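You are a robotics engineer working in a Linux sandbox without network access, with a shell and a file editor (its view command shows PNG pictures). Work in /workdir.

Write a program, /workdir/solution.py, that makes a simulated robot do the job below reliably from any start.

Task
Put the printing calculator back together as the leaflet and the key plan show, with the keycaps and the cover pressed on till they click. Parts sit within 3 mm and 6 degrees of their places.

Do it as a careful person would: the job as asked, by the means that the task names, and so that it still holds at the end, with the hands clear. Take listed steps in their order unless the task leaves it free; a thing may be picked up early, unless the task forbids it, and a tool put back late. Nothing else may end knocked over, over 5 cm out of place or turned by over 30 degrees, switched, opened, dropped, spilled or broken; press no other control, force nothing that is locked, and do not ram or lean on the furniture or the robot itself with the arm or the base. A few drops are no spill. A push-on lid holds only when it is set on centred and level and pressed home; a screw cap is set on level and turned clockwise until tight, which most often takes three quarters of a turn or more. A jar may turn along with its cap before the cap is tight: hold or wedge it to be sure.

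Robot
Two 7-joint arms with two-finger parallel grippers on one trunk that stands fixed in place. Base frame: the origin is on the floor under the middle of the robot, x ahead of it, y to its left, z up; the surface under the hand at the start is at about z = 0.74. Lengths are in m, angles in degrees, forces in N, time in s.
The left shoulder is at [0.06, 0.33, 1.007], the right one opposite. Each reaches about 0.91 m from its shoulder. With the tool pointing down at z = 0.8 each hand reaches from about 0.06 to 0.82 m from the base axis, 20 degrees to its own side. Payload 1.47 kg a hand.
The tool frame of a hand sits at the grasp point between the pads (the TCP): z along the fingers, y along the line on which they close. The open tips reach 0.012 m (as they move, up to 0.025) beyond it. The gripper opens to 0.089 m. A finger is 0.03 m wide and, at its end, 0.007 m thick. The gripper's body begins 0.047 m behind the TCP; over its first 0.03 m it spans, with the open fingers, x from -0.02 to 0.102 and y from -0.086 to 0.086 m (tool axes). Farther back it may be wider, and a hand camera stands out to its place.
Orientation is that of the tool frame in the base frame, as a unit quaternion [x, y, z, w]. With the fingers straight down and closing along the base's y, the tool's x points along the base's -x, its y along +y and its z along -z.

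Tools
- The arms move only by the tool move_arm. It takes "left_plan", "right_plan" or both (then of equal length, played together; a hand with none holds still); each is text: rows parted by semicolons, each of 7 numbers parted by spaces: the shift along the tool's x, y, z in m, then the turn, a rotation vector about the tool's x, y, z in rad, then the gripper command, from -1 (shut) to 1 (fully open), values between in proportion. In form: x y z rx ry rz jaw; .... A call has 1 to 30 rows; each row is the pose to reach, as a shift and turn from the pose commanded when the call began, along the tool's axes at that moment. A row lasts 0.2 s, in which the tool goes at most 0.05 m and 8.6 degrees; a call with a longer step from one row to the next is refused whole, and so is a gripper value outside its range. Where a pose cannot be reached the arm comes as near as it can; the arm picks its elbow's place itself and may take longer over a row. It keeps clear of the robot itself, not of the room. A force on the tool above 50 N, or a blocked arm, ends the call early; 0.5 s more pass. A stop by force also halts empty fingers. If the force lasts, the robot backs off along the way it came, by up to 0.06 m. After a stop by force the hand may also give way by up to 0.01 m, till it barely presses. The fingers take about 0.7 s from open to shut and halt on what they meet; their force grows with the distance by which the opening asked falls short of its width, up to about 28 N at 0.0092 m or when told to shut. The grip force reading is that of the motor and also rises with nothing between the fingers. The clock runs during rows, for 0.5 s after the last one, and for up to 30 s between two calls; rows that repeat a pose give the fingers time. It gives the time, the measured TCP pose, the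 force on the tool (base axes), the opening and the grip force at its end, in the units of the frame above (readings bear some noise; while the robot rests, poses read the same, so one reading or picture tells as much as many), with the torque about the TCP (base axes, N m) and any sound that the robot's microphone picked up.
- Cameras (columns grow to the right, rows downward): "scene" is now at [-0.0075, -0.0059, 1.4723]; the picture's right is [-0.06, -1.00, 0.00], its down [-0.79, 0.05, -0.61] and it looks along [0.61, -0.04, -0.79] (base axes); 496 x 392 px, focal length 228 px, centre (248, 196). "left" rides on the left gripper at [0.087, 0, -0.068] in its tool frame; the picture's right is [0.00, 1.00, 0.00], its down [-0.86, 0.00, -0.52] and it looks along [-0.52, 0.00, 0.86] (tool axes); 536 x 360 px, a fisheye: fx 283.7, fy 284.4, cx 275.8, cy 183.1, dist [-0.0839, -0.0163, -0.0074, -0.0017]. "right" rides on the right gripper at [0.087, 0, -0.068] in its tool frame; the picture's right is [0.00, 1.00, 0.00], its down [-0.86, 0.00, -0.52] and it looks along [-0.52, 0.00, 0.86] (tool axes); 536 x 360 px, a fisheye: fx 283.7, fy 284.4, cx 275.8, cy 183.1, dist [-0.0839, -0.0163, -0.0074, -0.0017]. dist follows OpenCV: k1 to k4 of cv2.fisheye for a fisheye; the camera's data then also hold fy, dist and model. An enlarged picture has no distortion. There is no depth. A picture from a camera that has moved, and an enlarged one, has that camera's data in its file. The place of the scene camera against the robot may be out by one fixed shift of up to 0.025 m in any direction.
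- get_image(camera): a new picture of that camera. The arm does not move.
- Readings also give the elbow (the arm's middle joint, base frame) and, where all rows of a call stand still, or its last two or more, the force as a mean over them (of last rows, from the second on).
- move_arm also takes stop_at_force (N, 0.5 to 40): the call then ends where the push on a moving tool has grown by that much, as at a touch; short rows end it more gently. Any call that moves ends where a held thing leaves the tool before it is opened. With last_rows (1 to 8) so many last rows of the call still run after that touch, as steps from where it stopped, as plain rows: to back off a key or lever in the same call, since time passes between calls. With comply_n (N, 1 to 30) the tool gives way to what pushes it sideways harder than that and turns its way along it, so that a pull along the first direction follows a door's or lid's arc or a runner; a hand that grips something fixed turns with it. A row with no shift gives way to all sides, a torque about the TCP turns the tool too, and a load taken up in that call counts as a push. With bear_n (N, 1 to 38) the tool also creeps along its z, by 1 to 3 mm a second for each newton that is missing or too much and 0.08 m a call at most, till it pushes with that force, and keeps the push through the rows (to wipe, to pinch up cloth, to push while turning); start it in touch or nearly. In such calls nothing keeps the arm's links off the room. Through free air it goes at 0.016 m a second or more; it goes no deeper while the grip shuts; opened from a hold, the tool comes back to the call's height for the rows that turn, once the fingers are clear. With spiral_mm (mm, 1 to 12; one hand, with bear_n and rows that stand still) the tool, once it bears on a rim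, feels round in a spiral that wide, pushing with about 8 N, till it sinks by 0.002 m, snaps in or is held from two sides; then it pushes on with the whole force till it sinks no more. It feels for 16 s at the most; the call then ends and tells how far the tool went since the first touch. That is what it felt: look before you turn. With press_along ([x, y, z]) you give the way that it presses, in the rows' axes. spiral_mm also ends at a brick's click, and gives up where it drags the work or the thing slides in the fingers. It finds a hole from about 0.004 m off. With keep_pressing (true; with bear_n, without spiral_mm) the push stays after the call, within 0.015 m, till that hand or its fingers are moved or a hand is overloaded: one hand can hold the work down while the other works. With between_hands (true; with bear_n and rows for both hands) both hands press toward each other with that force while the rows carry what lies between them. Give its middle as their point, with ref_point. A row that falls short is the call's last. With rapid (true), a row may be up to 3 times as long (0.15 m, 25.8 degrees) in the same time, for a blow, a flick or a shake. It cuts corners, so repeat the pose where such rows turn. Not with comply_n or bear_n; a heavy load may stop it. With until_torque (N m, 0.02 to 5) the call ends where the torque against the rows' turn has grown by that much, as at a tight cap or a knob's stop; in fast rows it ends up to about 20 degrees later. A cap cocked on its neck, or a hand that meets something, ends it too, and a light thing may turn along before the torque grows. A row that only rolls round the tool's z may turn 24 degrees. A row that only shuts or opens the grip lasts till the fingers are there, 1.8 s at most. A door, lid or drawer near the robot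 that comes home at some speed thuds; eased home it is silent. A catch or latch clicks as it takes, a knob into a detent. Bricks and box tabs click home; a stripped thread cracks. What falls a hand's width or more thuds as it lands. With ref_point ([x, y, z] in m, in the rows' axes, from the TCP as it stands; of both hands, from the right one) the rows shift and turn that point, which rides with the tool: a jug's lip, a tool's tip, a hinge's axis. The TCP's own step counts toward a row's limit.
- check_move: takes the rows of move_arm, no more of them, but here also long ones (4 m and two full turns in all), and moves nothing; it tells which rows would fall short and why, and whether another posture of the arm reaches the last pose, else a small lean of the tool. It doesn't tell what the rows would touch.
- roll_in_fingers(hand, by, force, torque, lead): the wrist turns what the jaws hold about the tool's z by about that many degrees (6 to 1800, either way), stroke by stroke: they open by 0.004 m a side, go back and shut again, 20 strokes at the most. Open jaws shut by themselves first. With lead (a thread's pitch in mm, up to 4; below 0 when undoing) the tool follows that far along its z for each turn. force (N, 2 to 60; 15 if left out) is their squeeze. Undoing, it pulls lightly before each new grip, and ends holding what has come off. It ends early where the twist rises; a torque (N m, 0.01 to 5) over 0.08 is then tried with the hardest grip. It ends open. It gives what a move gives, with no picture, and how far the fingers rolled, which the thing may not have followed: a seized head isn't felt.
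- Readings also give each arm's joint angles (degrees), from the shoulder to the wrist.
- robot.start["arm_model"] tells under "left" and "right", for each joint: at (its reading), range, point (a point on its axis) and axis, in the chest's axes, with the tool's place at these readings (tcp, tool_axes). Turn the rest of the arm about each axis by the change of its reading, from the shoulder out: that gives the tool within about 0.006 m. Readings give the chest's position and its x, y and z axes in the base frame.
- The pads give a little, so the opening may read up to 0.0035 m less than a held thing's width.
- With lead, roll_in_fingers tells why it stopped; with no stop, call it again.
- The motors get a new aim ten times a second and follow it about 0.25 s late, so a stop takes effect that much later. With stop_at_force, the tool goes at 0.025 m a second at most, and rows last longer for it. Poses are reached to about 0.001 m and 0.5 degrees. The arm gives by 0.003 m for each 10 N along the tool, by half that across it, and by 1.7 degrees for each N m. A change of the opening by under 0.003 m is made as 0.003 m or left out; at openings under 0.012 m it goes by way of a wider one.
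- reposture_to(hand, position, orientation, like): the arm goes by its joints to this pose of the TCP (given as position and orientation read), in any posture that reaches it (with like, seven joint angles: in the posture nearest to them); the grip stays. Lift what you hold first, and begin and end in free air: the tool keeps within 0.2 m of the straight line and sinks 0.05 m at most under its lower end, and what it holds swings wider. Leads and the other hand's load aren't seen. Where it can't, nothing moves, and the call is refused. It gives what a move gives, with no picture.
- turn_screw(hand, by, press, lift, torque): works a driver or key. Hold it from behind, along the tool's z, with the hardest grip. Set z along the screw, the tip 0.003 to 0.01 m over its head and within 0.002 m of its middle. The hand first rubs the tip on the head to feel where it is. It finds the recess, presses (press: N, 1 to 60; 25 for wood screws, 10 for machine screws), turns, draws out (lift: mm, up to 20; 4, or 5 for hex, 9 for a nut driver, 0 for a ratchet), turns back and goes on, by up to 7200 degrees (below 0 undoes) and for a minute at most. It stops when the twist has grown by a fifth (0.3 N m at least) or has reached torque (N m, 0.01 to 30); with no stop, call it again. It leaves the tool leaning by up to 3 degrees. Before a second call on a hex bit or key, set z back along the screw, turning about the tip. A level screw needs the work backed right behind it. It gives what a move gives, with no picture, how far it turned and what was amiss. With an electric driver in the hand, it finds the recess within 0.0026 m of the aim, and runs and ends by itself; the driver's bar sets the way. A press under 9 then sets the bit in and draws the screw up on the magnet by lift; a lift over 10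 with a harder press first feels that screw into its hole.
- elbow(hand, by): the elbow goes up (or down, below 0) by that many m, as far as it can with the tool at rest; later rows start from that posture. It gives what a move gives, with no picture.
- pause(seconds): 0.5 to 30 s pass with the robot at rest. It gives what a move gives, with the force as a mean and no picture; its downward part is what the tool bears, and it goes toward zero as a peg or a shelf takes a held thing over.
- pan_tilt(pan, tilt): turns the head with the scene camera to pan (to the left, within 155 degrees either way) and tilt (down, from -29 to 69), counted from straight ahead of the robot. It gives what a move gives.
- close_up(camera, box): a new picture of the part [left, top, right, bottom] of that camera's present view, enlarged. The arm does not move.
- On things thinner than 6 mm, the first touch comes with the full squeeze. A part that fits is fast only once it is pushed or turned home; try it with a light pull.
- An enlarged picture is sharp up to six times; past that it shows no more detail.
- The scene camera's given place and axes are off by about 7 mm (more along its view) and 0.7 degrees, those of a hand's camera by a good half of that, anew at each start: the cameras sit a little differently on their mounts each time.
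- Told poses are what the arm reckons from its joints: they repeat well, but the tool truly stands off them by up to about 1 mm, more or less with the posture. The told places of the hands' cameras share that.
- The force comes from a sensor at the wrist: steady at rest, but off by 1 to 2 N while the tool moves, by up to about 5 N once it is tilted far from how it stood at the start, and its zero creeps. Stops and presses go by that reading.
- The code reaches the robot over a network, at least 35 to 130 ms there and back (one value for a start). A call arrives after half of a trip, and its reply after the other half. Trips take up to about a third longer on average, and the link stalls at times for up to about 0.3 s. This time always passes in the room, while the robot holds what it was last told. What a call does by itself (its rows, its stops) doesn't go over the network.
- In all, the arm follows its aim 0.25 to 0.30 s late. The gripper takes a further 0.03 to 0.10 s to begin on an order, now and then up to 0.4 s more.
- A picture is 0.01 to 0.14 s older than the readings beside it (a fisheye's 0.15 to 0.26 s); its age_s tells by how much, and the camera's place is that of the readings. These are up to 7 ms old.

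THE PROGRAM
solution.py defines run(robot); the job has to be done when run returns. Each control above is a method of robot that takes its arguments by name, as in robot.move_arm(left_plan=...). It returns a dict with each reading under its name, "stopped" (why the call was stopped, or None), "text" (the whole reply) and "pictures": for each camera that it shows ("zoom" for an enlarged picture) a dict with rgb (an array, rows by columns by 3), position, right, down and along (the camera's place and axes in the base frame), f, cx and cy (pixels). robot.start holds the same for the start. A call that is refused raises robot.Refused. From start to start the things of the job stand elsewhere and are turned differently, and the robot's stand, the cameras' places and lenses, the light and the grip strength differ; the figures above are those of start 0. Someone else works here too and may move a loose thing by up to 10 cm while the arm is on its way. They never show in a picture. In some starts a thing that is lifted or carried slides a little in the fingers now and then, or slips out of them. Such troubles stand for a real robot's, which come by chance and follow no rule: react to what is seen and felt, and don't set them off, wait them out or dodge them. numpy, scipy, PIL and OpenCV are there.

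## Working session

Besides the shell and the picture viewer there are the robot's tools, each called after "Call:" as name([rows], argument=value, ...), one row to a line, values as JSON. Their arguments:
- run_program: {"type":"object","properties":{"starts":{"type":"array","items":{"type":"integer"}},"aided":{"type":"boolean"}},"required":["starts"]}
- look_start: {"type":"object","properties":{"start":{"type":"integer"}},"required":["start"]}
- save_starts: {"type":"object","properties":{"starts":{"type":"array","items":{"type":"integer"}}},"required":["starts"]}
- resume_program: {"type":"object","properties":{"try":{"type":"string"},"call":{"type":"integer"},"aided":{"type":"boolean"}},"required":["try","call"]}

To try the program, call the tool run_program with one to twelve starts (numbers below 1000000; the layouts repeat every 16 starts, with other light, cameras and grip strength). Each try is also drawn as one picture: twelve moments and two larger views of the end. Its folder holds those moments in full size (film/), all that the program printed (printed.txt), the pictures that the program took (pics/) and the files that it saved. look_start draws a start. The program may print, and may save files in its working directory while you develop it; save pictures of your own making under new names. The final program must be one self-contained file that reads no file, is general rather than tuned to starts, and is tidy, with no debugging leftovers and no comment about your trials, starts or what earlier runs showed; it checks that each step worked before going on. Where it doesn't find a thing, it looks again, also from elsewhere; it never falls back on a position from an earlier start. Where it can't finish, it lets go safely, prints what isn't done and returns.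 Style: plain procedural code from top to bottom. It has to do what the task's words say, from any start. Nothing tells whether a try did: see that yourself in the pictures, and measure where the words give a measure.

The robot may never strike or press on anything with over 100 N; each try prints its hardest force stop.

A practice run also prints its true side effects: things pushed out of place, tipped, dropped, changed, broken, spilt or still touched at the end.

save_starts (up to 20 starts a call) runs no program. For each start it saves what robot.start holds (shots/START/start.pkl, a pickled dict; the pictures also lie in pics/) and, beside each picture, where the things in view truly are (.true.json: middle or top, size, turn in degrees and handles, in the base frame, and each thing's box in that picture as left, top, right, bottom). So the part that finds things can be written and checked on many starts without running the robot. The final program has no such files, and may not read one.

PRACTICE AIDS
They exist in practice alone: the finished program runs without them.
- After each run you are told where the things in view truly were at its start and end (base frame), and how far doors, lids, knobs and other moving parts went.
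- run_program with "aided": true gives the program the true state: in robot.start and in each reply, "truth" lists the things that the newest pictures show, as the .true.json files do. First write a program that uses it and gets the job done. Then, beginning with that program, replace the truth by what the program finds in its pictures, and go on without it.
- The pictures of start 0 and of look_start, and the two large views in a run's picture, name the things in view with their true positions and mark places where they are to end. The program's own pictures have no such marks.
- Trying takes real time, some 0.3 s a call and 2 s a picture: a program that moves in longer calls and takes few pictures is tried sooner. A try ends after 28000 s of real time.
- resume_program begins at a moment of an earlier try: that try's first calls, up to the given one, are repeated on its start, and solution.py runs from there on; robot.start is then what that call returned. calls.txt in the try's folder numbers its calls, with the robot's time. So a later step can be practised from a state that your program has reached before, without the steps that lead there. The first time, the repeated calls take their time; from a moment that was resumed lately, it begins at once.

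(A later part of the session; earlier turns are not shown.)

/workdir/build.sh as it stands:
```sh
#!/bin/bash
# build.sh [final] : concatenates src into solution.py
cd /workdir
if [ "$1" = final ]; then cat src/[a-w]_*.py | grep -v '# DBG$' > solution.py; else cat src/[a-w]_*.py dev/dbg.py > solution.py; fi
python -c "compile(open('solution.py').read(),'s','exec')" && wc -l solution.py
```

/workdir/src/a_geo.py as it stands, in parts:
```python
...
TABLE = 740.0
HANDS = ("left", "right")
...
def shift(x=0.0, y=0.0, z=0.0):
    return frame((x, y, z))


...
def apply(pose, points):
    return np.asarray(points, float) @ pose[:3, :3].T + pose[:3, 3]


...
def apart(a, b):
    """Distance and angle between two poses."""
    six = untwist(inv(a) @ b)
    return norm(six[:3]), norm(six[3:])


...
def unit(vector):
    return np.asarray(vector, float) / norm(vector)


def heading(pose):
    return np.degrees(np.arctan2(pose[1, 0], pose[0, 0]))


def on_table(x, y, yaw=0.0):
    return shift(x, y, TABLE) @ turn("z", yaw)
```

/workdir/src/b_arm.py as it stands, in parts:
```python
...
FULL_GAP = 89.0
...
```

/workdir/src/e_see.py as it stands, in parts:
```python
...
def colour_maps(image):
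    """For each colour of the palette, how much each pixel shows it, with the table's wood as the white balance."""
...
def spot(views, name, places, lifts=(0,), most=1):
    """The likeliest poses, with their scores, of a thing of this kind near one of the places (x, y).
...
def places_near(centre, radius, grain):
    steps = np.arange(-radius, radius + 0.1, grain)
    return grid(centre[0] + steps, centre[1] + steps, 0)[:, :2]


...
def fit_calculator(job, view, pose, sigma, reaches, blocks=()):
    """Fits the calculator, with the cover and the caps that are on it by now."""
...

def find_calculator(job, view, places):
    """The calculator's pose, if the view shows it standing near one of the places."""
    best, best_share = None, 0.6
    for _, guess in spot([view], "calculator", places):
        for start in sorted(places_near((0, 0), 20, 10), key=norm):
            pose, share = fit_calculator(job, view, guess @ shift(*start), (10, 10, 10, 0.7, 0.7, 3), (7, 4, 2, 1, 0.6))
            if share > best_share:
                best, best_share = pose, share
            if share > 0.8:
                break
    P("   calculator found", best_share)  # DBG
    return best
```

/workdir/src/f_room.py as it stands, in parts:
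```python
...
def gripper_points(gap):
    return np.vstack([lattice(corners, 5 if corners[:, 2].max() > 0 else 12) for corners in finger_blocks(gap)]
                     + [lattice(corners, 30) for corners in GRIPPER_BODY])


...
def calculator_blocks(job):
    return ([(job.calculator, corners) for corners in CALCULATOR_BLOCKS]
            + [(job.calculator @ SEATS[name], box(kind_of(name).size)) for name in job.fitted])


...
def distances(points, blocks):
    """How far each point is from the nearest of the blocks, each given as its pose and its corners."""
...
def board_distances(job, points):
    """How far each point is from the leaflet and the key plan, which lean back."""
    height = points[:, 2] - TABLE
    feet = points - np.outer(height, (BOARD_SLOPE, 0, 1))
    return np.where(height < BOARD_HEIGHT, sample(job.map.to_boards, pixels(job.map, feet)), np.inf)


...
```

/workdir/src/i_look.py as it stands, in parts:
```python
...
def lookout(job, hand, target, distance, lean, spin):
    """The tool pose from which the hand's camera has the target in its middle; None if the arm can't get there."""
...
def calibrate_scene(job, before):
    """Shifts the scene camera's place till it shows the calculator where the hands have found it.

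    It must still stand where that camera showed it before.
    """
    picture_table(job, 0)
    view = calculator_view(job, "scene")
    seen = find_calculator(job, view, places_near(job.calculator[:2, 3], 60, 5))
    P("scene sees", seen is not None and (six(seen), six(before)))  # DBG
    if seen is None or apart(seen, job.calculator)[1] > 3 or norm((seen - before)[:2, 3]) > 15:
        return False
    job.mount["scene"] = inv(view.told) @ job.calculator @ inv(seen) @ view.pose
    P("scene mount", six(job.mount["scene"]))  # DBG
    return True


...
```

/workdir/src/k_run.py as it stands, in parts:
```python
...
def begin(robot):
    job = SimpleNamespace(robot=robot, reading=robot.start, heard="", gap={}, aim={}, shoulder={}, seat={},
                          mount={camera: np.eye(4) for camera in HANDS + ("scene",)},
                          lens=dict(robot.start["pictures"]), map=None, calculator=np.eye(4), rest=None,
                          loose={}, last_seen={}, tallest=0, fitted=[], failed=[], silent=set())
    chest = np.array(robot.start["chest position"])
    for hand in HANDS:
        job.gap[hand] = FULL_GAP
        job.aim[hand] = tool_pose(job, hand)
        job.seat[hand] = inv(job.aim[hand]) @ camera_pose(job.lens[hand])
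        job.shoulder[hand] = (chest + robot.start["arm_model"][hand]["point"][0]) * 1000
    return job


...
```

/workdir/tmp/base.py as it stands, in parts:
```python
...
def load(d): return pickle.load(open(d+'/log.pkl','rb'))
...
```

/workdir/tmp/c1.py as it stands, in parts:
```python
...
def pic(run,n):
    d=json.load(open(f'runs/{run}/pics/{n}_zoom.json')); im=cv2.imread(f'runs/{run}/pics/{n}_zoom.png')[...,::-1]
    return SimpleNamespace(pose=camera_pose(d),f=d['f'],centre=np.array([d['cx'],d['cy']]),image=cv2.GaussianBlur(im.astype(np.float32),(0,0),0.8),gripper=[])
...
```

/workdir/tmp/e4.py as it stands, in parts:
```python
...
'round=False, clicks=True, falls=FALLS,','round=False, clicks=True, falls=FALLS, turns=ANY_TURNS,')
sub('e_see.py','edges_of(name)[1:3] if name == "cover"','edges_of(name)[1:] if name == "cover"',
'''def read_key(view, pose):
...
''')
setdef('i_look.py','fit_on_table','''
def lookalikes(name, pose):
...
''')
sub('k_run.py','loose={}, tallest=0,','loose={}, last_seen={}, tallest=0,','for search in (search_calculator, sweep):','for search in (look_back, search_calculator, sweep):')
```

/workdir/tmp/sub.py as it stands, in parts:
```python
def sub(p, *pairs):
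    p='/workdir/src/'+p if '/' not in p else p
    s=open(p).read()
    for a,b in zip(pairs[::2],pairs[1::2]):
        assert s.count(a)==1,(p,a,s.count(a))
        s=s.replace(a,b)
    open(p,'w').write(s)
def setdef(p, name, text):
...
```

```bash
cd /workdir; cat tmp/sub.py; cat dev/dbg.py | head -60; ls runs/03[04]_*/job.pkl runs/029_*/job.pkl | wc -l; sed -n 1,97p src/b_arm.py
```

```text
def sub(p, *pairs):
    p='/workdir/src/'+p if '/' not in p else p
    s=open(p).read()
    for a,b in zip(pairs[::2],pairs[1::2]):
        assert s.count(a)==1,(p,a,s.count(a))
        s=s.replace(a,b)
    open(p,'w').write(s)
def setdef(p, name, text):
    import re
    p='/workdir/src/'+p
    s=open(p).read()
    m=re.search(r'^(@cache\n)?def %s\(.*?(?=\n\n\n|\n*\Z)'%name,s,re.S|re.M)
    assert m,(p,name)
    s=s[:m.start()]+text.strip('\n')+s[m.end():]
    open(p,'w').write(s)
import pickle as _pk, time as _tm, os as _os, copy as _cp
np.set_printoptions(precision=2, suppress=True, linewidth=200, legacy='1.25')
DEBUG = []
_N = [0]
VERBOSE = False
def P(*a):
    with open('out.txt', 'a') as f: print(*a, file=f)
def six(T): return np.round(untwist(T), 2)
def tell(job, h, tag='', text=False):
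    r = job.reading
    P(tag, h[0], 't', r['time'], 'err', np.round((tool_pose(job, h) - job.aim[h])[:3, 3], 2), '%.2f' % apart(tool_pose(job, h), job.aim[h])[1], 'F', r[h + '_contact_force'], 'gap', r[h + '_finger_gap'], 'STOP' if r['stopped'] else '', 'REACH' if 'out of reach' in r['text'] else '', job.heard[-40:], 'q', np.round(r[h + '_joint angles']).astype(int).tolist() if VERBOSE else '')
    if text: P('      AT', tool_pose(job, h)[:3, 3], r[h + '_joint angles'], r['stopped'], r['text'][:300].replace('\n', ' | '))
def _jpg(im): return cv2.imencode('.jpg', np.clip(im + 0.5, 0, 255).astype(np.uint8)[..., ::-1], [cv2.IMWRITE_JPEG_QUALITY, 96, cv2.IMWRITE_JPEG_SAMPLING_FACTOR, cv2.IMWRITE_JPEG_SAMPLING_FACTOR_444])[1]
def snap(tag, view, pose, extra=None):
    _N[0] += 1
    P('      [#%d %s]' % (_N[0], tag))
    with open('views.pkl', 'ab') as f: _pk.dump(dict(n=_N[0], tag=tag, jpg=_jpg(view.image), vpose=view.pose, f=view.f, centre=view.centre, pose=pose, extra=extra), f)
def snap_map(job, top): snap('map', top, job.calculator, dict(job.loose))
def save(job):
    j = _cp.copy(job); j.robot = None; j.lens = {}; j.reading = {k: v for k, v in job.reading.items() if k != 'pictures'}
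    j.map = SimpleNamespace(pose=job.map.pose, f=job.map.f, centre=job.map.centre, to_boards=job.map.to_boards.astype(np.float16), to_edge=job.map.to_edge.astype(np.float16))
    _pk.dump(j, open('job.pkl', 'wb'))
class _Spy:
    def __init__(self, robot): self._r = robot; self.start = robot.start; self.Refused = robot.Refused
    def __getattr__(self, name):
        f = getattr(self._r, name)
        def g(**k):
            r = f(**k); s = r.get('stopped')
            if s and ('stop_at_force' not in k or ' 50' in str(s)): P('   !!STOP', name, r.get('time'), str(s)[:200], r.get('left_position'), r.get('right_position'), r.get('left_contact_force'), r.get('right_contact_force'))
            elif s and name == 'move_arm': P('      (stop %s)' % re.findall(r'[\d.]+ N', str(s))[:2])
            return r
        return g
import re
_run = run
def run(robot): return _run(_Spy(robot))
27
# ---------------------------------------------------------------- moving the arms

UPPER_ARM, FOREARM, WRIST_BEHIND, WRIST_BESIDE = 297.7, 351.2, 247.0, 76.0
SHOULDER_CRANK, ELBOW_CRANK = 10.2, 22.95
MOST_STRETCH, MOST_SPIN = 641.0, 158.0
FULL_GAP = 89.0
TRAVEL_HEIGHT = 160
DOWN = np.array([0.0, 0.0, -1.0])


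def tool_pose(job, hand):
    rotation = Rotation.from_quat(job.reading[hand + "_orientation"]).as_matrix()
    return frame(np.array(job.reading[hand + "_position"]) * 1000, rotation)


def finger_gap(job, hand):
    return job.reading[hand + "_finger_gap"] * 1000


def tip_length(gap):
    """How far the fingertips reach beyond the TCP at this opening."""
    return np.sqrt(50.3 ** 2 - ((gap - 21) / 2) ** 2) - 25.2


def wrist(job, hand, poses):
    """Distance from shoulder to wrist, and angle of the last joint, for each tool pose."""
    out = poses[..., :3, 3] - WRIST_BEHIND * poses[..., :3, 2] - job.shoulder[hand]
    x, y, z = np.einsum("...i,...ij->j...", out, poses[..., :3, :3])
    return np.hypot(np.hypot(x, y) - WRIST_BESIDE, z), np.degrees(np.arctan2(y, x))


def within_reach(job, hand, poses):
    stretch, spin = wrist(job, hand, poses)
    return (200 < stretch) & (stretch < MOST_STRETCH) & (abs(spin) < MOST_SPIN)


def tool_at(job, hand, position, pointing, spin):
    """The tool pose with this position, direction of the fingers and angle of the last joint."""
    z = unit(pointing)
    y = unit(np.cross(z, position - WRIST_BEHIND * z - job.shoulder[hand]))
    return frame(position, np.c_[np.cross(y, z), y, z]) @ turn("z", -spin)


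def corner_angle(a, b, opposite):
    return np.degrees(np.arccos(np.clip((a * a + b * b - opposite ** 2) / (2 * a * b), -1, 1)))


def posture(job, hand, pose):
    """Joint angles near those that reach the pose with the elbow up and the wrist not flipped."""
    stretch, spin = wrist(job, hand, pose)
    x, y, z = apply(pose @ turn("z", spin), (-WRIST_BESIDE, 0, -WRIST_BEHIND)) - job.shoulder[hand]
    bearing, rise, lean = np.degrees(np.arctan2((y, z, pose[:2, 2] @ unit((x, y))), (x, np.hypot(x, y), -pose[2, 2])))
    shoulder = 90 - rise - corner_angle(UPPER_ARM, stretch, FOREARM) - SHOULDER_CRANK
    elbow = corner_angle(UPPER_ARM, FOREARM, stretch) - ELBOW_CRANK
    return [-SIDE[hand] * bearing, shoulder, 0, 180 - elbow, 0, elbow - shoulder - lean, SIDE[hand] * spin]


def swing(job, hand, poses):
    """Takes the tool to the last of the poses by the arm's joints, or through all of them if that is refused."""
    goal = poses[-1]
    try:
        job.reading = job.robot.reposture_to(
            hand=hand, position=(goal[:3, 3] / 1000).tolist(), like=[float(v) for v in posture(job, hand, goal)],
            orientation=Rotation.from_matrix(goal[:3, :3]).as_quat().tolist())
    except job.robot.Refused:
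        P("   REFUSED", goal[:3, 3], np.round(posture(job, hand, goal)), job.reading[hand + "_joint angles"])  # DBG
        return follow(job, hand, poses)
    job.aim[hand] = tool_pose(job, hand) if job.reading["stopped"] else goal
    if VERBOSE: P("   swing", hand[0], job.reading["time"], goal[:3, 3], np.round(posture(job, hand, goal)), np.round(job.reading[hand + "_joint angles"]), apart(goal, tool_pose(job, hand)))  # DBG
    return not job.reading["stopped"]


def follow(job, hand, poses, gap=None, pace=40.0, **options):
    """Moves the tool through the poses on straight lines; tells whether it arrived."""
    if gap is not None:
        job.gap[hand] = gap
    jaw = job.gap[hand] / FULL_GAP * 2 - 1
    steps, last = [], job.aim[hand]
    for pose in poses:
        distance, angle = apart(last, pose)
        count = int(max(distance / pace, angle / 8)) + 1
        steps += [blend(last, pose, (i + 1) / count) for i in range(count)]
        last = pose
    steps += [last] * 2
    for first in range(0, len(steps), 21):
        batch = steps[first:first + 21]
        rows = [untwist(inv(job.aim[hand]) @ step) for step in batch]
        text = "; ".join(" ".join(f"{v:.5f}" for v in (*row[:3] / 1000, *np.radians(row[3:]), jaw)) for row in rows)
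        job.reading = job.robot.move_arm(**{hand + "_plan": text}, **options)
        job.heard += str(job.reading.get("heard", ""))
        if job.reading["stopped"] or "out of reach" in job.reading["text"]:
            job.aim[hand] = tool_pose(job, hand)
            return False
        job.aim[hand] = batch[-1]
    return True
```

```bash
cd /workdir; cat > tmp/c6.py <<'E'
exec(open('/workdir/tmp/base.py').read())
def P(*a): pass
seen=set()
for f in sorted(glob.glob('runs/0[23]*/job.pkl'))[::-1]:
    n=int(f.split('start')[1].split('/')[0])%16
    if n in seen: continue
    try: job=pickle.load(open(f,'rb')); job.map.to_boards=job.map.to_boards.astype(np.float32)
    except Exception as e: continue
    seen.add(n); job.loose={}; line=''
    for hand in HANDS:
        target = apply(job.calculator, (0, -25, 35))
        tools = [lookout(job, hand, target, distance, lean, spin) for spin, distance, lean in product(range(-120, 121, 30), (205, 330), (0.15, 0.55, 1.0))]
        tools = [t for t in tools if t is not None]
        chosen=[0]
        while 0 < len(chosen) < min(6, len(tools)):
            chosen.append(np.argmax([min(np.dot(apart(tool, tools[i]), (0.4, 1)) for i in chosen) for tool in tools]))
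        pts=[apply(tools[i],gripper_points(FULL_GAP)) for i in chosen]
        line+=' | %s n=%d boards %4.0f blocks %4.0f low %4.0f'%(hand,len(tools),min(board_distances(job,p).min() for p in pts),min(distances(p,calculator_blocks(job)).min() for p in pts),min(p[:,2].min()-TABLE for p in pts))
    print(n,line)
E
timeout 500 python tmp/c6.py | sort -n
```

```text
0  | left n=50 boards  357 blocks   20 low   60 | right n=48 boards  339 blocks   62 low  108
1  | left n=49 boards  248 blocks   20 low   60 | right n=52 boards  276 blocks   18 low   59
2  | left n=54 boards  352 blocks   63 low  104 | right n=51 boards  326 blocks   61 low  107
3  | left n=54 boards  319 blocks   67 low  106 | right n=49 boards  289 blocks   42 low   86
4  | left n=49 boards  268 blocks   21 low   60 | right n=53 boards  280 blocks   62 low  104
5  | left n=54 boards  263 blocks   65 low  105 | right n=50 boards  235 blocks   17 low   59
6  | left n=36 boards  239 blocks   26 low   65 | right n=36 boards  226 blocks   37 low   64
7  | left n=50 boards  375 blocks   19 low   59 | right n=45 boards  340 blocks   61 low  106
8  | left n=54 boards  319 blocks   65 low  104 | right n=47 boards  308 blocks   61 low  107
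9  | left n=48 boards  365 blocks   24 low   60 | right n=45 boards  347 blocks   61 low  107
10  | left n=51 boards  233 blocks   50 low   88 | right n=48 boards  224 blocks   15 low   60
11  | left n=54 boards  313 blocks   65 low  105 | right n=50 boards  291 blocks   16 low   58
12  | left n=54 boards  326 blocks   65 low  105 | right n=50 boards  294 blocks   16 low   58
13  | left n=50 boards  301 blocks   24 low   60 | right n=37 boards  279 blocks   42 low   89
14  | left n=54 boards  288 blocks   64 low  104 | right n=48 boards  260 blocks   62 low  107
15  | left n=48 boards  344 blocks   29 low   60 | right n=54 boards  304 blocks   58 low  104
```

```bash
cd /workdir; cat > tmp/e1.py <<'E'
from sub import *
setdef('e_see.py','find_calculator','''
def find_calculator(job, view, places):
    """The calculator's pose, if the view shows it standing near one of the places.

    Till the cameras are calibrated it may seem nearer or farther than the table.
    """
    depths, play = ((0,), 10) if job.calibrated else ((0, 30, -30), 25)
    starts = sorted(product(range(-20, 21, 10), range(-20, 21, 10), depths), key=lambda at: norm(at / np.r_[1, 1, 3.3]))
    best, best_share = None, 0.6
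    for _, guess in spot([view], "calculator", places):
        for x, y, depth in starts:
            start = shift(*depth * unit((view.pose - guess)[:3, 3])) @ guess @ shift(x, y)
            pose, share = fit_calculator(job, view, start, (play, play, play, 0.7, 0.7, 3), (7, 4, 2, 1, 0.6))
            if share > best_share:
                best, best_share = pose, share
            if share > 0.8:
                break
    P("   calculator found", best_share)  # DBG
    return best
''')
sub('i_look.py','''    target = apply(job.calculator, (0, -25, 35))
''','''    job.calculator = on_table(*job.calculator[:2, 3], heading(job.calculator))
    target = apply(job.calculator, (0, -25, 35))
''','places_near(job.calculator[:2, 3], 60, 5))','places_near(before[:2, 3], 50, 5))',
'''    P("scene mount"''','''    job.calibrated = True
    P("scene mount"''')
sub('k_run.py','''for camera in HANDS + ("scene",)},
''','''for camera in HANDS + ("scene",)}, calibrated=False,
''')
E
cd tmp && python e1.py; cd ..; diff -r src old/src13
cat > tmp/c7.py <<'E'
# hand views: old against new search
exec(open('/workdir/tmp/c1.py').read().split("if __name__")[0])
SH=[]
def P(*a): SH.append(a[1])
S=pickle.load(open('tmp/scene_sets.pkl','rb'))
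runs=list(S)[int(sys.argv[1])::2]; t00=time.time(); rows=[]
for run in runs:
    if time.time()-t00>480: break
    tiles,zoom,hands,q,c=S[run]
    if run in('034_start129','035_start133'): continue
    for n in hands:
        v=pic(run,n); v.colours=colour_maps(v.image); r=[]
        for cal in (True,False):
            job=SimpleNamespace(fitted=[],calculator=np.eye(4),loose={},map=None,rest=None,calibrated=cal)
            t0=time.time(); p=find_calculator(job,v,places_near(c[:2],50,5)); r.append((p,SH[-1],time.time()-t0))
        d=apart(r[0][0],r[1][0]) if r[0][0] is not None and r[1][0] is not None else (np.nan,np.nan)
        rows.append((r[0][1],r[1][1],r[0][2],r[1][2],*d))
        if not d[0]<1.5: print(run,n,np.round(rows[-1],2),flush=True)
rows=np.array(rows); print(len(rows),np.nanmean(rows,0),np.nanmax(rows,0),(rows[:,:2]<=0.6).sum(0))
E
(OMP_NUM_THREADS=1 timeout 560 python tmp/c7.py 0 > tmp/o1.txt &  OMP_NUM_THREADS=1 timeout 560 python tmp/c7.py 1 > tmp/o2.txt; wait); cat tmp/o1.txt tmp/o2.txt
```

```text
diff -r src/e_see.py old/src13/e_see.py
255,260c255
<     """The calculator's pose, if the view shows it standing near one of the places.
< 
<     Till the cameras are calibrated it may seem nearer or farther than the table.
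<     """
<     depths, play = ((0,), 10) if job.calibrated else ((0, 30, -30), 25)
<     starts = sorted(product(range(-20, 21, 10), range(-20, 21, 10), depths), key=lambda at: norm(at / np.r_[1, 1, 3.3]))
---
>     """The calculator's pose, if the view shows it standing near one of the places."""
263,265c258,259
<         for x, y, depth in starts:
<             start = shift(*depth * unit((view.pose - guess)[:3, 3])) @ guess @ shift(x, y)
<             pose, share = fit_calculator(job, view, start, (play, play, play, 0.7, 0.7, 3), (7, 4, 2, 1, 0.6))
---
>         for start in sorted(places_near((0, 0), 20, 10), key=norm):
>             pose, share = fit_calculator(job, view, guess @ shift(*start), (10, 10, 10, 0.7, 0.7, 3), (7, 4, 2, 1, 0.6))
diff -r src/i_look.py old/src13/i_look.py
39d38
<     job.calculator = on_table(*job.calculator[:2, 3], heading(job.calculator))
79c78
<     seen = find_calculator(job, view, places_near(before[:2, 3], 50, 5))
---
>     seen = find_calculator(job, view, places_near(job.calculator[:2, 3], 60, 5))
84d82
<     job.calibrated = True
diff -r src/k_run.py old/src13/k_run.py
9c9
<                           mount={camera: np.eye(4) for camera in HANDS + ("scene",)}, calibrated=False,
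---
>                           mount={camera: np.eye(4) for camera in HANDS + ("scene",)},
029_start84 034 [0.6  0.6  0.21 0.22  nan  nan]
029_start87 044 [0.6  0.6  0.21 0.21  nan  nan]
031_start116 036 [0.6 0.6 0.2 0.2 nan nan]
034_start122 070 [0.6  0.6  0.22 0.22  nan  nan]
034_start124 062 [0.79 0.88 3.88 0.51 1.75 0.13]
034_start128 043 [0.6  0.6  3.2  9.32  nan  nan]
035_start130 038 [0.6  0.6  3.31 9.65  nan  nan]
228 [0.88 0.88 0.77 1.37 0.07 0.02] [ 0.98  0.98  4.64 12.06  1.75  0.2 ] [6 6]
029_start83 077 [0.6  0.6  0.15 0.15  nan  nan]
029_start90 028 [0.6  0.6  0.19 0.19  nan  nan]
029_start90 045 [0.6  0.6  0.23 0.24  nan  nan]
030_start100 036 [0.6  0.6  0.19 0.2   nan  nan]
030_start93 044 [0.6  0.6  0.21 0.24  nan  nan]
034_start121 039 [0.6  0.6  0.2  0.19  nan  nan]
034_start121 062 [0.6  0.6  0.22 0.21  nan  nan]
034_start123 063 [0.75 0.81 3.87 0.5  1.76 0.04]
034_start125 043 [0.6  0.6  0.21 0.18  nan  nan]
204 [0.87 0.87 0.86 1.51 0.06 0.02] [ 0.98  0.98  4.28 12.78  1.76  0.27] [8 8]
```

```bash
cd /workdir; ./build.sh
```

```text
2011 solution.py
```

Call:
run_program(starts=[145,146,147,149,150,151,152,153,154])

```text
start 145: the program ran to its end; ended at 1015 s after 750 calls; force stops 0; side effects: none; picture: runs/037_start145/film.png
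truly, at the start (base frame, m): printing calculator middle [0.594, -0.117, 0.765], turned -92.0 degrees; platen roller middle [0.46, -0.278, 0.748], turned 48.0 degrees; ink cartridge middle [0.724, -0.261, 0.751], turned -169.0 degrees; tally roll middle [0.504, -0.488, 0.764], turned 156.0 degrees; number keycap middle [0.704, 0.012, 0.747], turned -15.0 degrees; number keycap middle [0.513, 0.071, 0.747], turned -88.0 degrees; number keycap middle [0.654, 0.326, 0.747], turned 57.0 degrees; number keycap middle [0.567, 0.074, 0.747], turned 33.0 degrees; number keycap middle [0.583, 0.228, 0.747], turned -75.0 degrees; number keycap middle [0.431, -0.079, 0.747], turned 34.0 degrees; number keycap middle [0.648, 0.033, 0.747], turned 87.0 degrees; number keycap middle [0.684, 0.109, 0.747], turned -71.0 degrees; number keycap middle [0.57, 0.119, 0.747], turned -123.0 degrees; number keycap middle [0.621, 0.276, 0.747], turned 169.0 degrees; number keycap middle [0.682, 0.174, 0.747], turned -45.0 degrees; number keycap middle [0.552, 0.164, 0.747], turned -156.0 degrees
truly, at the end (base frame, m): printing calculator middle [0.594, -0.117, 0.765], turned -92.0 degrees; platen roller middle [0.626, -0.094, 0.784], turned 88.0 degrees; ink cartridge middle [0.624, -0.163, 0.781], turned -92.0 degrees; tally roll middle [0.688, -0.096, 0.794], turned 88.0 degrees; number keycap middle [0.547, -0.085, 0.78], turned -93.0 degrees; number keycap middle [0.493, -0.083, 0.78], turned -95.0 degrees; number keycap middle [0.521, -0.057, 0.78], turned -93.0 degrees; number keycap middle [0.574, -0.086, 0.78], turned -92.0 degrees; number keycap middle [0.519, -0.111, 0.78], turned -92.0 degrees; number keycap middle [0.575, -0.059, 0.78], turned -92.0 degrees; number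 keycap middle [0.492, -0.109, 0.78], turned -92.0 degrees; number keycap middle [0.548, -0.058, 0.78], turned -92.0 degrees; number keycap middle [0.573, -0.113, 0.78], turned -92.0 degrees; number keycap middle [0.52, -0.084, 0.78], turned -92.0 degrees; number keycap middle [0.494, -0.056, 0.78], turned -93.0 degrees; number keycap middle [0.546, -0.112, 0.78], turned -92.0 degrees
All parts are in their seats.

start 146: the program ran to its end; ended at 1004 s after 736 calls; force stops 0; side effects: none; picture: runs/037_start146/film.png
truly, at the start (base frame, m): printing calculator middle [0.602, -0.012, 0.765], turned -90.0 degrees; platen roller middle [0.732, -0.197, 0.748], turned -49.0 degrees; ink cartridge middle [0.775, 0.093, 0.751], turned -179.0 degrees; tally roll middle [0.633, -0.356, 0.766], turned -28.0 degrees; number keycap middle [0.469, 0.299, 0.747], turned 69.0 degrees; number keycap middle [0.626, 0.112, 0.747], turned -21.0 degrees; number keycap middle [0.594, 0.216, 0.747], turned 135.0 degrees; number keycap middle [0.68, 0.202, 0.747], turned 133.0 degrees; number keycap middle [0.542, 0.154, 0.747], turned -19.0 degrees; number keycap middle [0.543, 0.196, 0.747], turned -71.0 degrees; number keycap middle [0.806, 0.193, 0.747], turned 77.0 degrees; number keycap middle [0.697, 0.275, 0.747], turned 166.0 degrees; number keycap middle [0.808, 0.148, 0.747], turned 102.0 degrees; number keycap middle [0.696, 0.122, 0.747], turned 86.0 degrees; number keycap middle [0.608, 0.263, 0.747], turned 89.0 degrees; number keycap middle [0.65, 0.347, 0.747], turned 19.0 degrees
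truly, at the end (base frame, m): printing calculator middle [0.602, -0.012, 0.765], turned -90.0 degrees; platen roller middle [0.633, 0.014, 0.784], turned 90.0 degrees; ink cartridge middle [0.633, -0.056, 0.781], turned 90.0 degrees; tally roll middle [0.693, 0.012, 0.794], turned -90.0 degrees; number keycap middle [0.554, 0.019, 0.78], turned -90.0 degrees; number keycap middle [0.5, 0.019, 0.78], turned -90.0 degrees; number keycap middle [0.527, 0.046, 0.78], turned -90.0 degrees; number keycap middle [0.581, 0.019, 0.78], turned -90.0 degrees; number keycap middle [0.527, -0.008, 0.78], turned -90.0 degrees; number keycap middle [0.581, 0.046, 0.78], turned -90.0 degrees; number keycap middle [0.5, -0.008, 0.78], turned -90.0 degrees; number keycap middle [0.554, 0.046, 0.78], turned -90.0 degrees; number keycap middle [0.581, -0.008, 0.78], turned -91.0 degrees; number keycap middle [0.527, 0.019, 0.78], turned -90.0 degrees; number keycap middle [0.5, 0.046, 0.78], turned -90.0 degrees; number keycap middle [0.554, -0.008, 0.78], turned -90.0 degrees
All parts are in their seats.

start 147: the program ran to its end; ended at 956 s after 726 calls; force stops 0; side effects: none; picture: runs/037_start147/film.png
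truly, at the start (base frame, m): printing calculator middle [0.647, 0.063, 0.765], turned -95.0 degrees; platen roller middle [0.5, -0.265, 0.748], turned -170.0 degrees; ink cartridge middle [0.76, 0.196, 0.751], turned -12.0 degrees; tally roll middle [0.498, -0.13, 0.764], turned -1.0 degrees; number keycap middle [0.55, 0.217, 0.747], turned 60.0 degrees; number keycap middle [0.808, 0.132, 0.747], turned 11.0 degrees; number keycap middle [0.526, 0.3, 0.747], turned 146.0 degrees; number keycap middle [0.658, 0.392, 0.747], turned -40.0 degrees; number keycap middle [0.503, 0.419, 0.747], turned -36.0 degrees; number keycap middle [0.653, 0.317, 0.747], turned 106.0 degrees; number keycap middle [0.583, 0.266, 0.747], turned -51.0 degrees; number keycap middle [0.663, 0.212, 0.747], turned 115.0 degrees; number keycap middle [0.519, -0.059, 0.747], turned -152.0 degrees; number keycap middle [0.488, 0.114, 0.747], turned 127.0 degrees; number keycap middle [0.739, 0.339, 0.747], turned -11.0 degrees; number keycap middle [0.592, 0.217, 0.747], turned -83.0 degrees
truly, at the end (base frame, m): printing calculator middle [0.647, 0.063, 0.765], turned -95.0 degrees; platen roller middle [0.68, 0.085, 0.784], turned -95.0 degrees; ink cartridge middle [0.674, 0.016, 0.781], turned -94.0 degrees; tally roll middle [0.741, 0.08, 0.794], turned 85.0 degrees; number keycap middle [0.601, 0.098, 0.78], turned -92.0 degrees; number keycap middle [0.548, 0.103, 0.78], turned -95.0 degrees; number keycap middle [0.577, 0.127, 0.78], turned -95.0 degrees; number keycap middle [0.628, 0.096, 0.78], turned -94.0 degrees; number keycap middle [0.572, 0.073, 0.78], turned -95.0 degrees; number keycap middle [0.631, 0.123, 0.78], turned -94.0 degrees; number keycap middle [0.545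, 0.076, 0.78], turned -95.0 degrees; number keycap middle [0.604, 0.125, 0.78], turned -95.0 degrees; number keycap middle [0.626, 0.069, 0.78], turned -94.0 degrees; number keycap middle [0.575, 0.1, 0.78], turned -95.0 degrees; number keycap middle [0.55, 0.129, 0.78], turned -95.0 degrees; number keycap middle [0.599, 0.071, 0.78], turned -95.0 degrees
All parts are in their seats.

start 149: the program ran to its end; ended at 1024 s after 750 calls; force stops 0; side effects: none; picture: runs/037_start149/film.png
truly, at the start (base frame, m): printing calculator middle [0.585, -0.103, 0.765], turned -92.0 degrees; platen roller middle [0.398, -0.011, 0.748], turned 83.0 degrees; ink cartridge middle [0.504, -0.501, 0.751], turned -139.0 degrees; tally roll middle [0.591, -0.25, 0.764], turned -27.0 degrees; number keycap middle [0.537, 0.032, 0.747], turned 138.0 degrees; number keycap middle [0.53, 0.111, 0.747], turned 172.0 degrees; number keycap middle [0.486, 0.048, 0.747], turned 28.0 degrees; number keycap middle [0.398, 0.339, 0.747], turned -19.0 degrees; number keycap middle [0.659, 0.114, 0.747], turned -121.0 degrees; number keycap middle [0.416, 0.146, 0.747], turned -137.0 degrees; number keycap middle [0.533, 0.244, 0.747], turned 177.0 degrees; number keycap middle [0.456, 0.24, 0.747], turned -42.0 degrees; number keycap middle [0.412, -0.096, 0.747], turned -127.0 degrees; number keycap middle [0.672, 0.281, 0.747], turned 141.0 degrees; number keycap middle [0.672, 0.185, 0.747], turned -132.0 degrees; number keycap middle [0.374, 0.082, 0.747], turned 160.0 degrees
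truly, at the end (base frame, m): printing calculator middle [0.585, -0.103, 0.765], turned -92.0 degrees; platen roller middle [0.616, -0.08, 0.784], turned 88.0 degrees; ink cartridge middle [0.614, -0.149, 0.781], turned -92.0 degrees; tally roll middle [0.679, -0.083, 0.794], turned -93.0 degrees; number keycap middle [0.538, -0.07, 0.78], turned -92.0 degrees; number keycap middle [0.484, -0.068, 0.78], turned -92.0 degrees; number keycap middle [0.512, -0.042, 0.78], turned -93.0 degrees; number keycap middle [0.565, -0.071, 0.78], turned -92.0 degrees; number keycap middle [0.51, -0.096, 0.78], turned -92.0 degrees; number keycap middle [0.566, -0.044, 0.78], turned -90.0 degrees; number keycap middle [0.483, -0.095, 0.78], turned -93.0 degrees; number keycap middle [0.539, -0.043, 0.78], turned -92.0 degrees; number keycap middle [0.564, -0.098, 0.78], turned -93.0 degrees; number keycap middle [0.511, -0.069, 0.78], turned -92.0 degrees; number keycap middle [0.485, -0.041, 0.78], turned -92.0 degrees; number keycap middle [0.537, -0.097, 0.78], turned -92.0 degrees
All parts are in their seats.

start 150: the program ran to its end; ended at 1263 s after 883 calls; force stops 0; side effects: none; picture: runs/037_start150/film.png
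truly, at the start (base frame, m): printing calculator middle [0.807, -0.027, 0.765], turned 179.0 degrees; platen roller middle [0.75, -0.319, 0.748], turned -136.0 degrees; ink cartridge middle [0.803, -0.209, 0.751], turned -71.0 degrees; tally roll middle [0.544, -0.225, 0.764], turned 20.0 degrees; number keycap middle [0.648, 0.143, 0.747], turned 106.0 degrees; number keycap middle [0.636, -0.121, 0.747], turned 89.0 degrees; number keycap middle [0.611, 0.233, 0.747], turned -1.0 degrees; number keycap middle [0.589, 0.056, 0.747], turned -100.0 degrees; number keycap middle [0.773, 0.276, 0.747], turned -112.0 degrees; number keycap middle [0.522, 0.299, 0.747], turned 82.0 degrees; number keycap middle [0.56, 0.211, 0.747], turned 145.0 degrees; number keycap middle [0.582, 0.01, 0.747], turned -80.0 degrees; number keycap middle [0.665, -0.173, 0.747], turned -99.0 degrees; number keycap middle [0.677, -0.007, 0.747], turned 147.0 degrees; number keycap middle [0.662, 0.083, 0.747], turned -148.0 degrees; number keycap middle [0.661, 0.19, 0.747], turned 159.0 degrees
truly, at the end (base frame, m): printing calculator middle [0.657, -0.035, 0.765], turned 174.0 degrees; platen roller middle [0.679, -0.068, 0.784], turned 174.0 degrees; ink cartridge middle [0.61, -0.062, 0.781], turned -5.0 degrees; tally roll middle [0.672, -0.13, 0.794], turned 174.0 degrees; number keycap middle [0.693, 0.01, 0.78], turned 174.0 degrees; number keycap middle [0.698, 0.064, 0.78], turned 175.0 degrees; number keycap middle [0.722, 0.034, 0.78], turned 174.0 degrees; number keycap middle [0.69, -0.017, 0.78], turned 173.0 degrees; number keycap middle [0.668, 0.04, 0.78], turned 173.0 degrees; number keycap middle [0.717, -0.019, 0.78], turned 174.0 degrees; number keycap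 middle [0.671, 0.066, 0.78], turned 176.0 degrees; number keycap middle [0.719, 0.007, 0.78], turned 175.0 degrees; number keycap middle [0.663, -0.014, 0.78], turned 175.0 degrees; number keycap middle [0.695, 0.037, 0.78], turned 174.0 degrees; number keycap middle [0.725, 0.061, 0.78], turned 173.0 degrees; number keycap middle [0.666, 0.013, 0.78], turned 175.0 degrees
All parts are in their seats.

start 151: the program ran to its end; ended at 1033 s after 749 calls; force stops 0; side effects: none; picture: runs/037_start151/film.png
truly, at the start (base frame, m): printing calculator middle [0.515, -0.059, 0.765], turned -94.0 degrees; platen roller middle [0.696, -0.147, 0.748], turned -122.0 degrees; ink cartridge middle [0.592, -0.205, 0.751], turned 81.0 degrees; tally roll middle [0.712, -0.306, 0.764], turned 167.0 degrees; number keycap middle [0.463, 0.064, 0.747], turned 62.0 degrees; number keycap middle [0.507, 0.066, 0.747], turned -137.0 degrees; number keycap middle [0.625, 0.212, 0.747], turned 132.0 degrees; number keycap middle [0.566, 0.234, 0.747], turned -42.0 degrees; number keycap middle [0.705, -0.024, 0.747], turned -104.0 degrees; number keycap middle [0.529, 0.183, 0.747], turned 172.0 degrees; number keycap middle [0.575, 0.179, 0.747], turned 155.0 degrees; number keycap middle [0.557, 0.071, 0.747], turned 71.0 degrees; number keycap middle [0.356, -0.064, 0.747], turned 130.0 degrees; number keycap middle [0.458, 0.287, 0.747], turned -84.0 degrees; number keycap middle [0.619, 0.321, 0.747], turned -28.0 degrees; number keycap middle [0.419, 0.113, 0.747], turned -147.0 degrees
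truly, at the end (base frame, m): printing calculator middle [0.515, -0.059, 0.765], turned -94.0 degrees; platen roller middle [0.548, -0.037, 0.784], turned -94.0 degrees; ink cartridge middle [0.543, -0.105, 0.781], turned 86.0 degrees; tally roll middle [0.61, -0.041, 0.794], turned 86.0 degrees; number keycap middle [0.47, -0.025, 0.78], turned -94.0 degrees; number keycap middle [0.416, -0.021, 0.78], turned -94.0 degrees; number keycap middle [0.445, 0.004, 0.78], turned -97.0 degrees; number keycap middle [0.497, -0.027, 0.78], turned -94.0 degrees; number keycap middle [0.441, -0.05, 0.78], turned -95.0 degrees; number keycap middle [0.499, 0.0, 0.78], turned -94.0 degrees; number keycap middle [0.414, -0.048, 0.78], turned -94.0 degrees; number keycap middle [0.472, 0.002, 0.78], turned -94.0 degrees; number keycap middle [0.495, -0.054, 0.78], turned -93.0 degrees; number keycap middle [0.443, -0.023, 0.78], turned -96.0 degrees; number keycap middle [0.418, 0.006, 0.78], turned -94.0 degrees; number keycap middle [0.468, -0.052, 0.78], turned -94.0 degrees
All parts are in their seats.

start 152: the program ran to its end; ended at 975 s after 730 calls; force stops 0; side effects: none; picture: runs/037_start152/film.png
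truly, at the start (base frame, m): printing calculator middle [0.556, -0.075, 0.765], turned -92.0 degrees; platen roller middle [0.503, -0.423, 0.75], turned 105.0 degrees; ink cartridge middle [0.403, -0.34, 0.751], turned -148.0 degrees; tally roll middle [0.445, -0.234, 0.766], turned 163.0 degrees; number keycap middle [0.41, 0.298, 0.747], turned 148.0 degrees; number keycap middle [0.529, 0.082, 0.747], turned -136.0 degrees; number keycap middle [0.653, 0.071, 0.747], turned -164.0 degrees; number keycap middle [0.522, 0.281, 0.747], turned -146.0 degrees; number keycap middle [0.479, 0.22, 0.747], turned 127.0 degrees; number keycap middle [0.618, 0.251, 0.747], turned 68.0 degrees; number keycap middle [0.564, 0.161, 0.747], turned 44.0 degrees; number keycap middle [0.589, 0.39, 0.747], turned 41.0 degrees; number keycap middle [0.611, 0.138, 0.747], turned -82.0 degrees; number keycap middle [0.378, -0.042, 0.747], turned -148.0 degrees; number keycap middle [0.58, 0.282, 0.747], turned 82.0 degrees; number keycap middle [0.385, 0.025, 0.747], turned -43.0 degrees
truly, at the end (base frame, m): printing calculator middle [0.556, -0.075, 0.765], turned -92.0 degrees; platen roller middle [0.588, -0.051, 0.784], turned -92.0 degrees; ink cartridge middle [0.586, -0.12, 0.781], turned -92.0 degrees; tally roll middle [0.65, -0.054, 0.794], turned 88.0 degrees; number keycap middle [0.509, -0.042, 0.78], turned -92.0 degrees; number keycap middle [0.455, -0.04, 0.78], turned -92.0 degrees; number keycap middle [0.483, -0.014, 0.78], turned -93.0 degrees; number keycap middle [0.536, -0.043, 0.78], turned -92.0 degrees; number keycap middle [0.481, -0.068, 0.78], turned -91.0 degrees; number keycap middle [0.537, -0.016, 0.78], turned -92.0 degrees; number keycap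 middle [0.454, -0.067, 0.78], turned -93.0 degrees; number keycap middle [0.51, -0.015, 0.78], turned -92.0 degrees; number keycap middle [0.535, -0.07, 0.78], turned -92.0 degrees; number keycap middle [0.482, -0.041, 0.78], turned -93.0 degrees; number keycap middle [0.456, -0.013, 0.78], turned -92.0 degrees; number keycap middle [0.508, -0.069, 0.78], turned -92.0 degrees
All parts are in their seats.

start 153: the program ran to its end; ended at 949 s after 716 calls; force stops 0; side effects: none; picture: runs/037_start153/film.png
truly, at the start (base frame, m): printing calculator middle [0.484, -0.017, 0.765], turned -82.0 degrees; platen roller middle [0.324, -0.079, 0.748], turned -92.0 degrees; ink cartridge middle [0.527, -0.305, 0.751], turned 119.0 degrees; tally roll middle [0.674, -0.121, 0.764], turned -102.0 degrees; number keycap middle [0.503, 0.215, 0.747], turned -123.0 degrees; number keycap middle [0.324, 0.071, 0.747], turned 38.0 degrees; number keycap middle [0.654, 0.158, 0.747], turned -108.0 degrees; number keycap middle [0.335, 0.117, 0.747], turned -56.0 degrees; number keycap middle [0.394, 0.171, 0.747], turned 104.0 degrees; number keycap middle [0.454, 0.232, 0.747], turned -93.0 degrees; number keycap middle [0.517, 0.396, 0.747], turned 147.0 degrees; number keycap middle [0.427, 0.326, 0.747], turned 98.0 degrees; number keycap middle [0.507, 0.176, 0.747], turned 155.0 degrees; number keycap middle [0.392, 0.13, 0.747], turned -52.0 degrees; number keycap middle [0.567, 0.226, 0.747], turned -162.0 degrees; number keycap middle [0.651, 0.291, 0.747], turned 160.0 degrees
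truly, at the end (base frame, m): printing calculator middle [0.484, -0.017, 0.765], turned -82.0 degrees; platen roller middle [0.511, 0.012, 0.784], turned -82.0 degrees; ink cartridge middle [0.521, -0.056, 0.781], turned -82.0 degrees; tally roll middle [0.574, 0.02, 0.794], turned -82.0 degrees; number keycap middle [0.433, 0.007, 0.78], turned -82.0 degrees; number keycap middle [0.379, 0.0, 0.78], turned -82.0 degrees; number keycap middle [0.402, 0.03, 0.78], turned -83.0 degrees; number keycap middle [0.459, 0.011, 0.78], turned -82.0 degrees; number keycap middle [0.409, -0.023, 0.78], turned -81.0 degrees; number keycap middle [0.456, 0.038, 0.78], turned -82.0 degrees; number keycap middle [0.383, -0.027, 0.78], turned -82.0 degrees; number keycap middle [0.429, 0.034, 0.78], turned -82.0 degrees; number keycap middle [0.463, -0.016, 0.78], turned -82.0 degrees; number keycap middle [0.406, 0.004, 0.78], turned -82.0 degrees; number keycap middle [0.375, 0.027, 0.78], turned -82.0 degrees; number keycap middle [0.436, -0.02, 0.78], turned -82.0 degrees
All parts are in their seats.

start 154: the program ran to its end; ended at 1174 s after 831 calls; force stops 0; side effects: none; picture: runs/037_start154/film.png
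truly, at the start (base frame, m): printing calculator middle [0.53, -0.151, 0.765], turned 89.0 degrees; platen roller middle [0.343, -0.376, 0.748], turned -32.0 degrees; ink cartridge middle [0.522, -0.513, 0.751], turned 124.0 degrees; tally roll middle [0.447, -0.455, 0.767], turned -103.0 degrees; number keycap middle [0.507, 0.164, 0.747], turned -165.0 degrees; number keycap middle [0.495, 0.102, 0.747], turned -91.0 degrees; number keycap middle [0.651, 0.001, 0.747], turned -94.0 degrees; number keycap middle [0.532, 0.009, 0.747], turned 157.0 degrees; number keycap middle [0.423, -0.023, 0.747], turned -164.0 degrees; number keycap middle [0.547, 0.071, 0.747], turned -25.0 degrees; number keycap middle [0.68, 0.097, 0.747], turned 26.0 degrees; number keycap middle [0.346, -0.155, 0.747], turned -125.0 degrees; number keycap middle [0.414, 0.021, 0.747], turned 162.0 degrees; number keycap middle [0.46, 0.273, 0.747], turned -129.0 degrees; number keycap middle [0.442, 0.202, 0.747], turned -173.0 degrees; number keycap middle [0.652, 0.168, 0.747], turned 170.0 degrees
truly, at the end (base frame, m): printing calculator middle [0.53, -0.151, 0.765], turned 89.0 degrees; platen roller middle [0.499, -0.174, 0.784], turned 89.0 degrees; ink cartridge middle [0.5, -0.107, 0.781], turned -90.0 degrees; tally roll middle [0.436, -0.174, 0.794], turned -90.0 degrees; number keycap middle [0.578, -0.183, 0.78], turned 89.0 degrees; number keycap middle [0.632, -0.183, 0.78], turned 89.0 degrees; number keycap middle [0.604, -0.21, 0.78], turned 89.0 degrees; number keycap middle [0.551, -0.182, 0.78], turned 90.0 degrees; number keycap middle [0.605, -0.156, 0.78], turned 90.0 degrees; number keycap middle [0.55, -0.209, 0.78], turned 89.0 degrees; number keycap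 middle [0.632, -0.156, 0.78], turned 90.0 degrees; number keycap middle [0.577, -0.21, 0.78], turned 89.0 degrees; number keycap middle [0.551, -0.155, 0.78], turned 89.0 degrees; number keycap middle [0.605, -0.183, 0.78], turned 90.0 degrees; number keycap middle [0.631, -0.21, 0.78], turned 89.0 degrees; number keycap middle [0.578, -0.156, 0.78], turned 90.0 degrees
All parts are in their seats.
```

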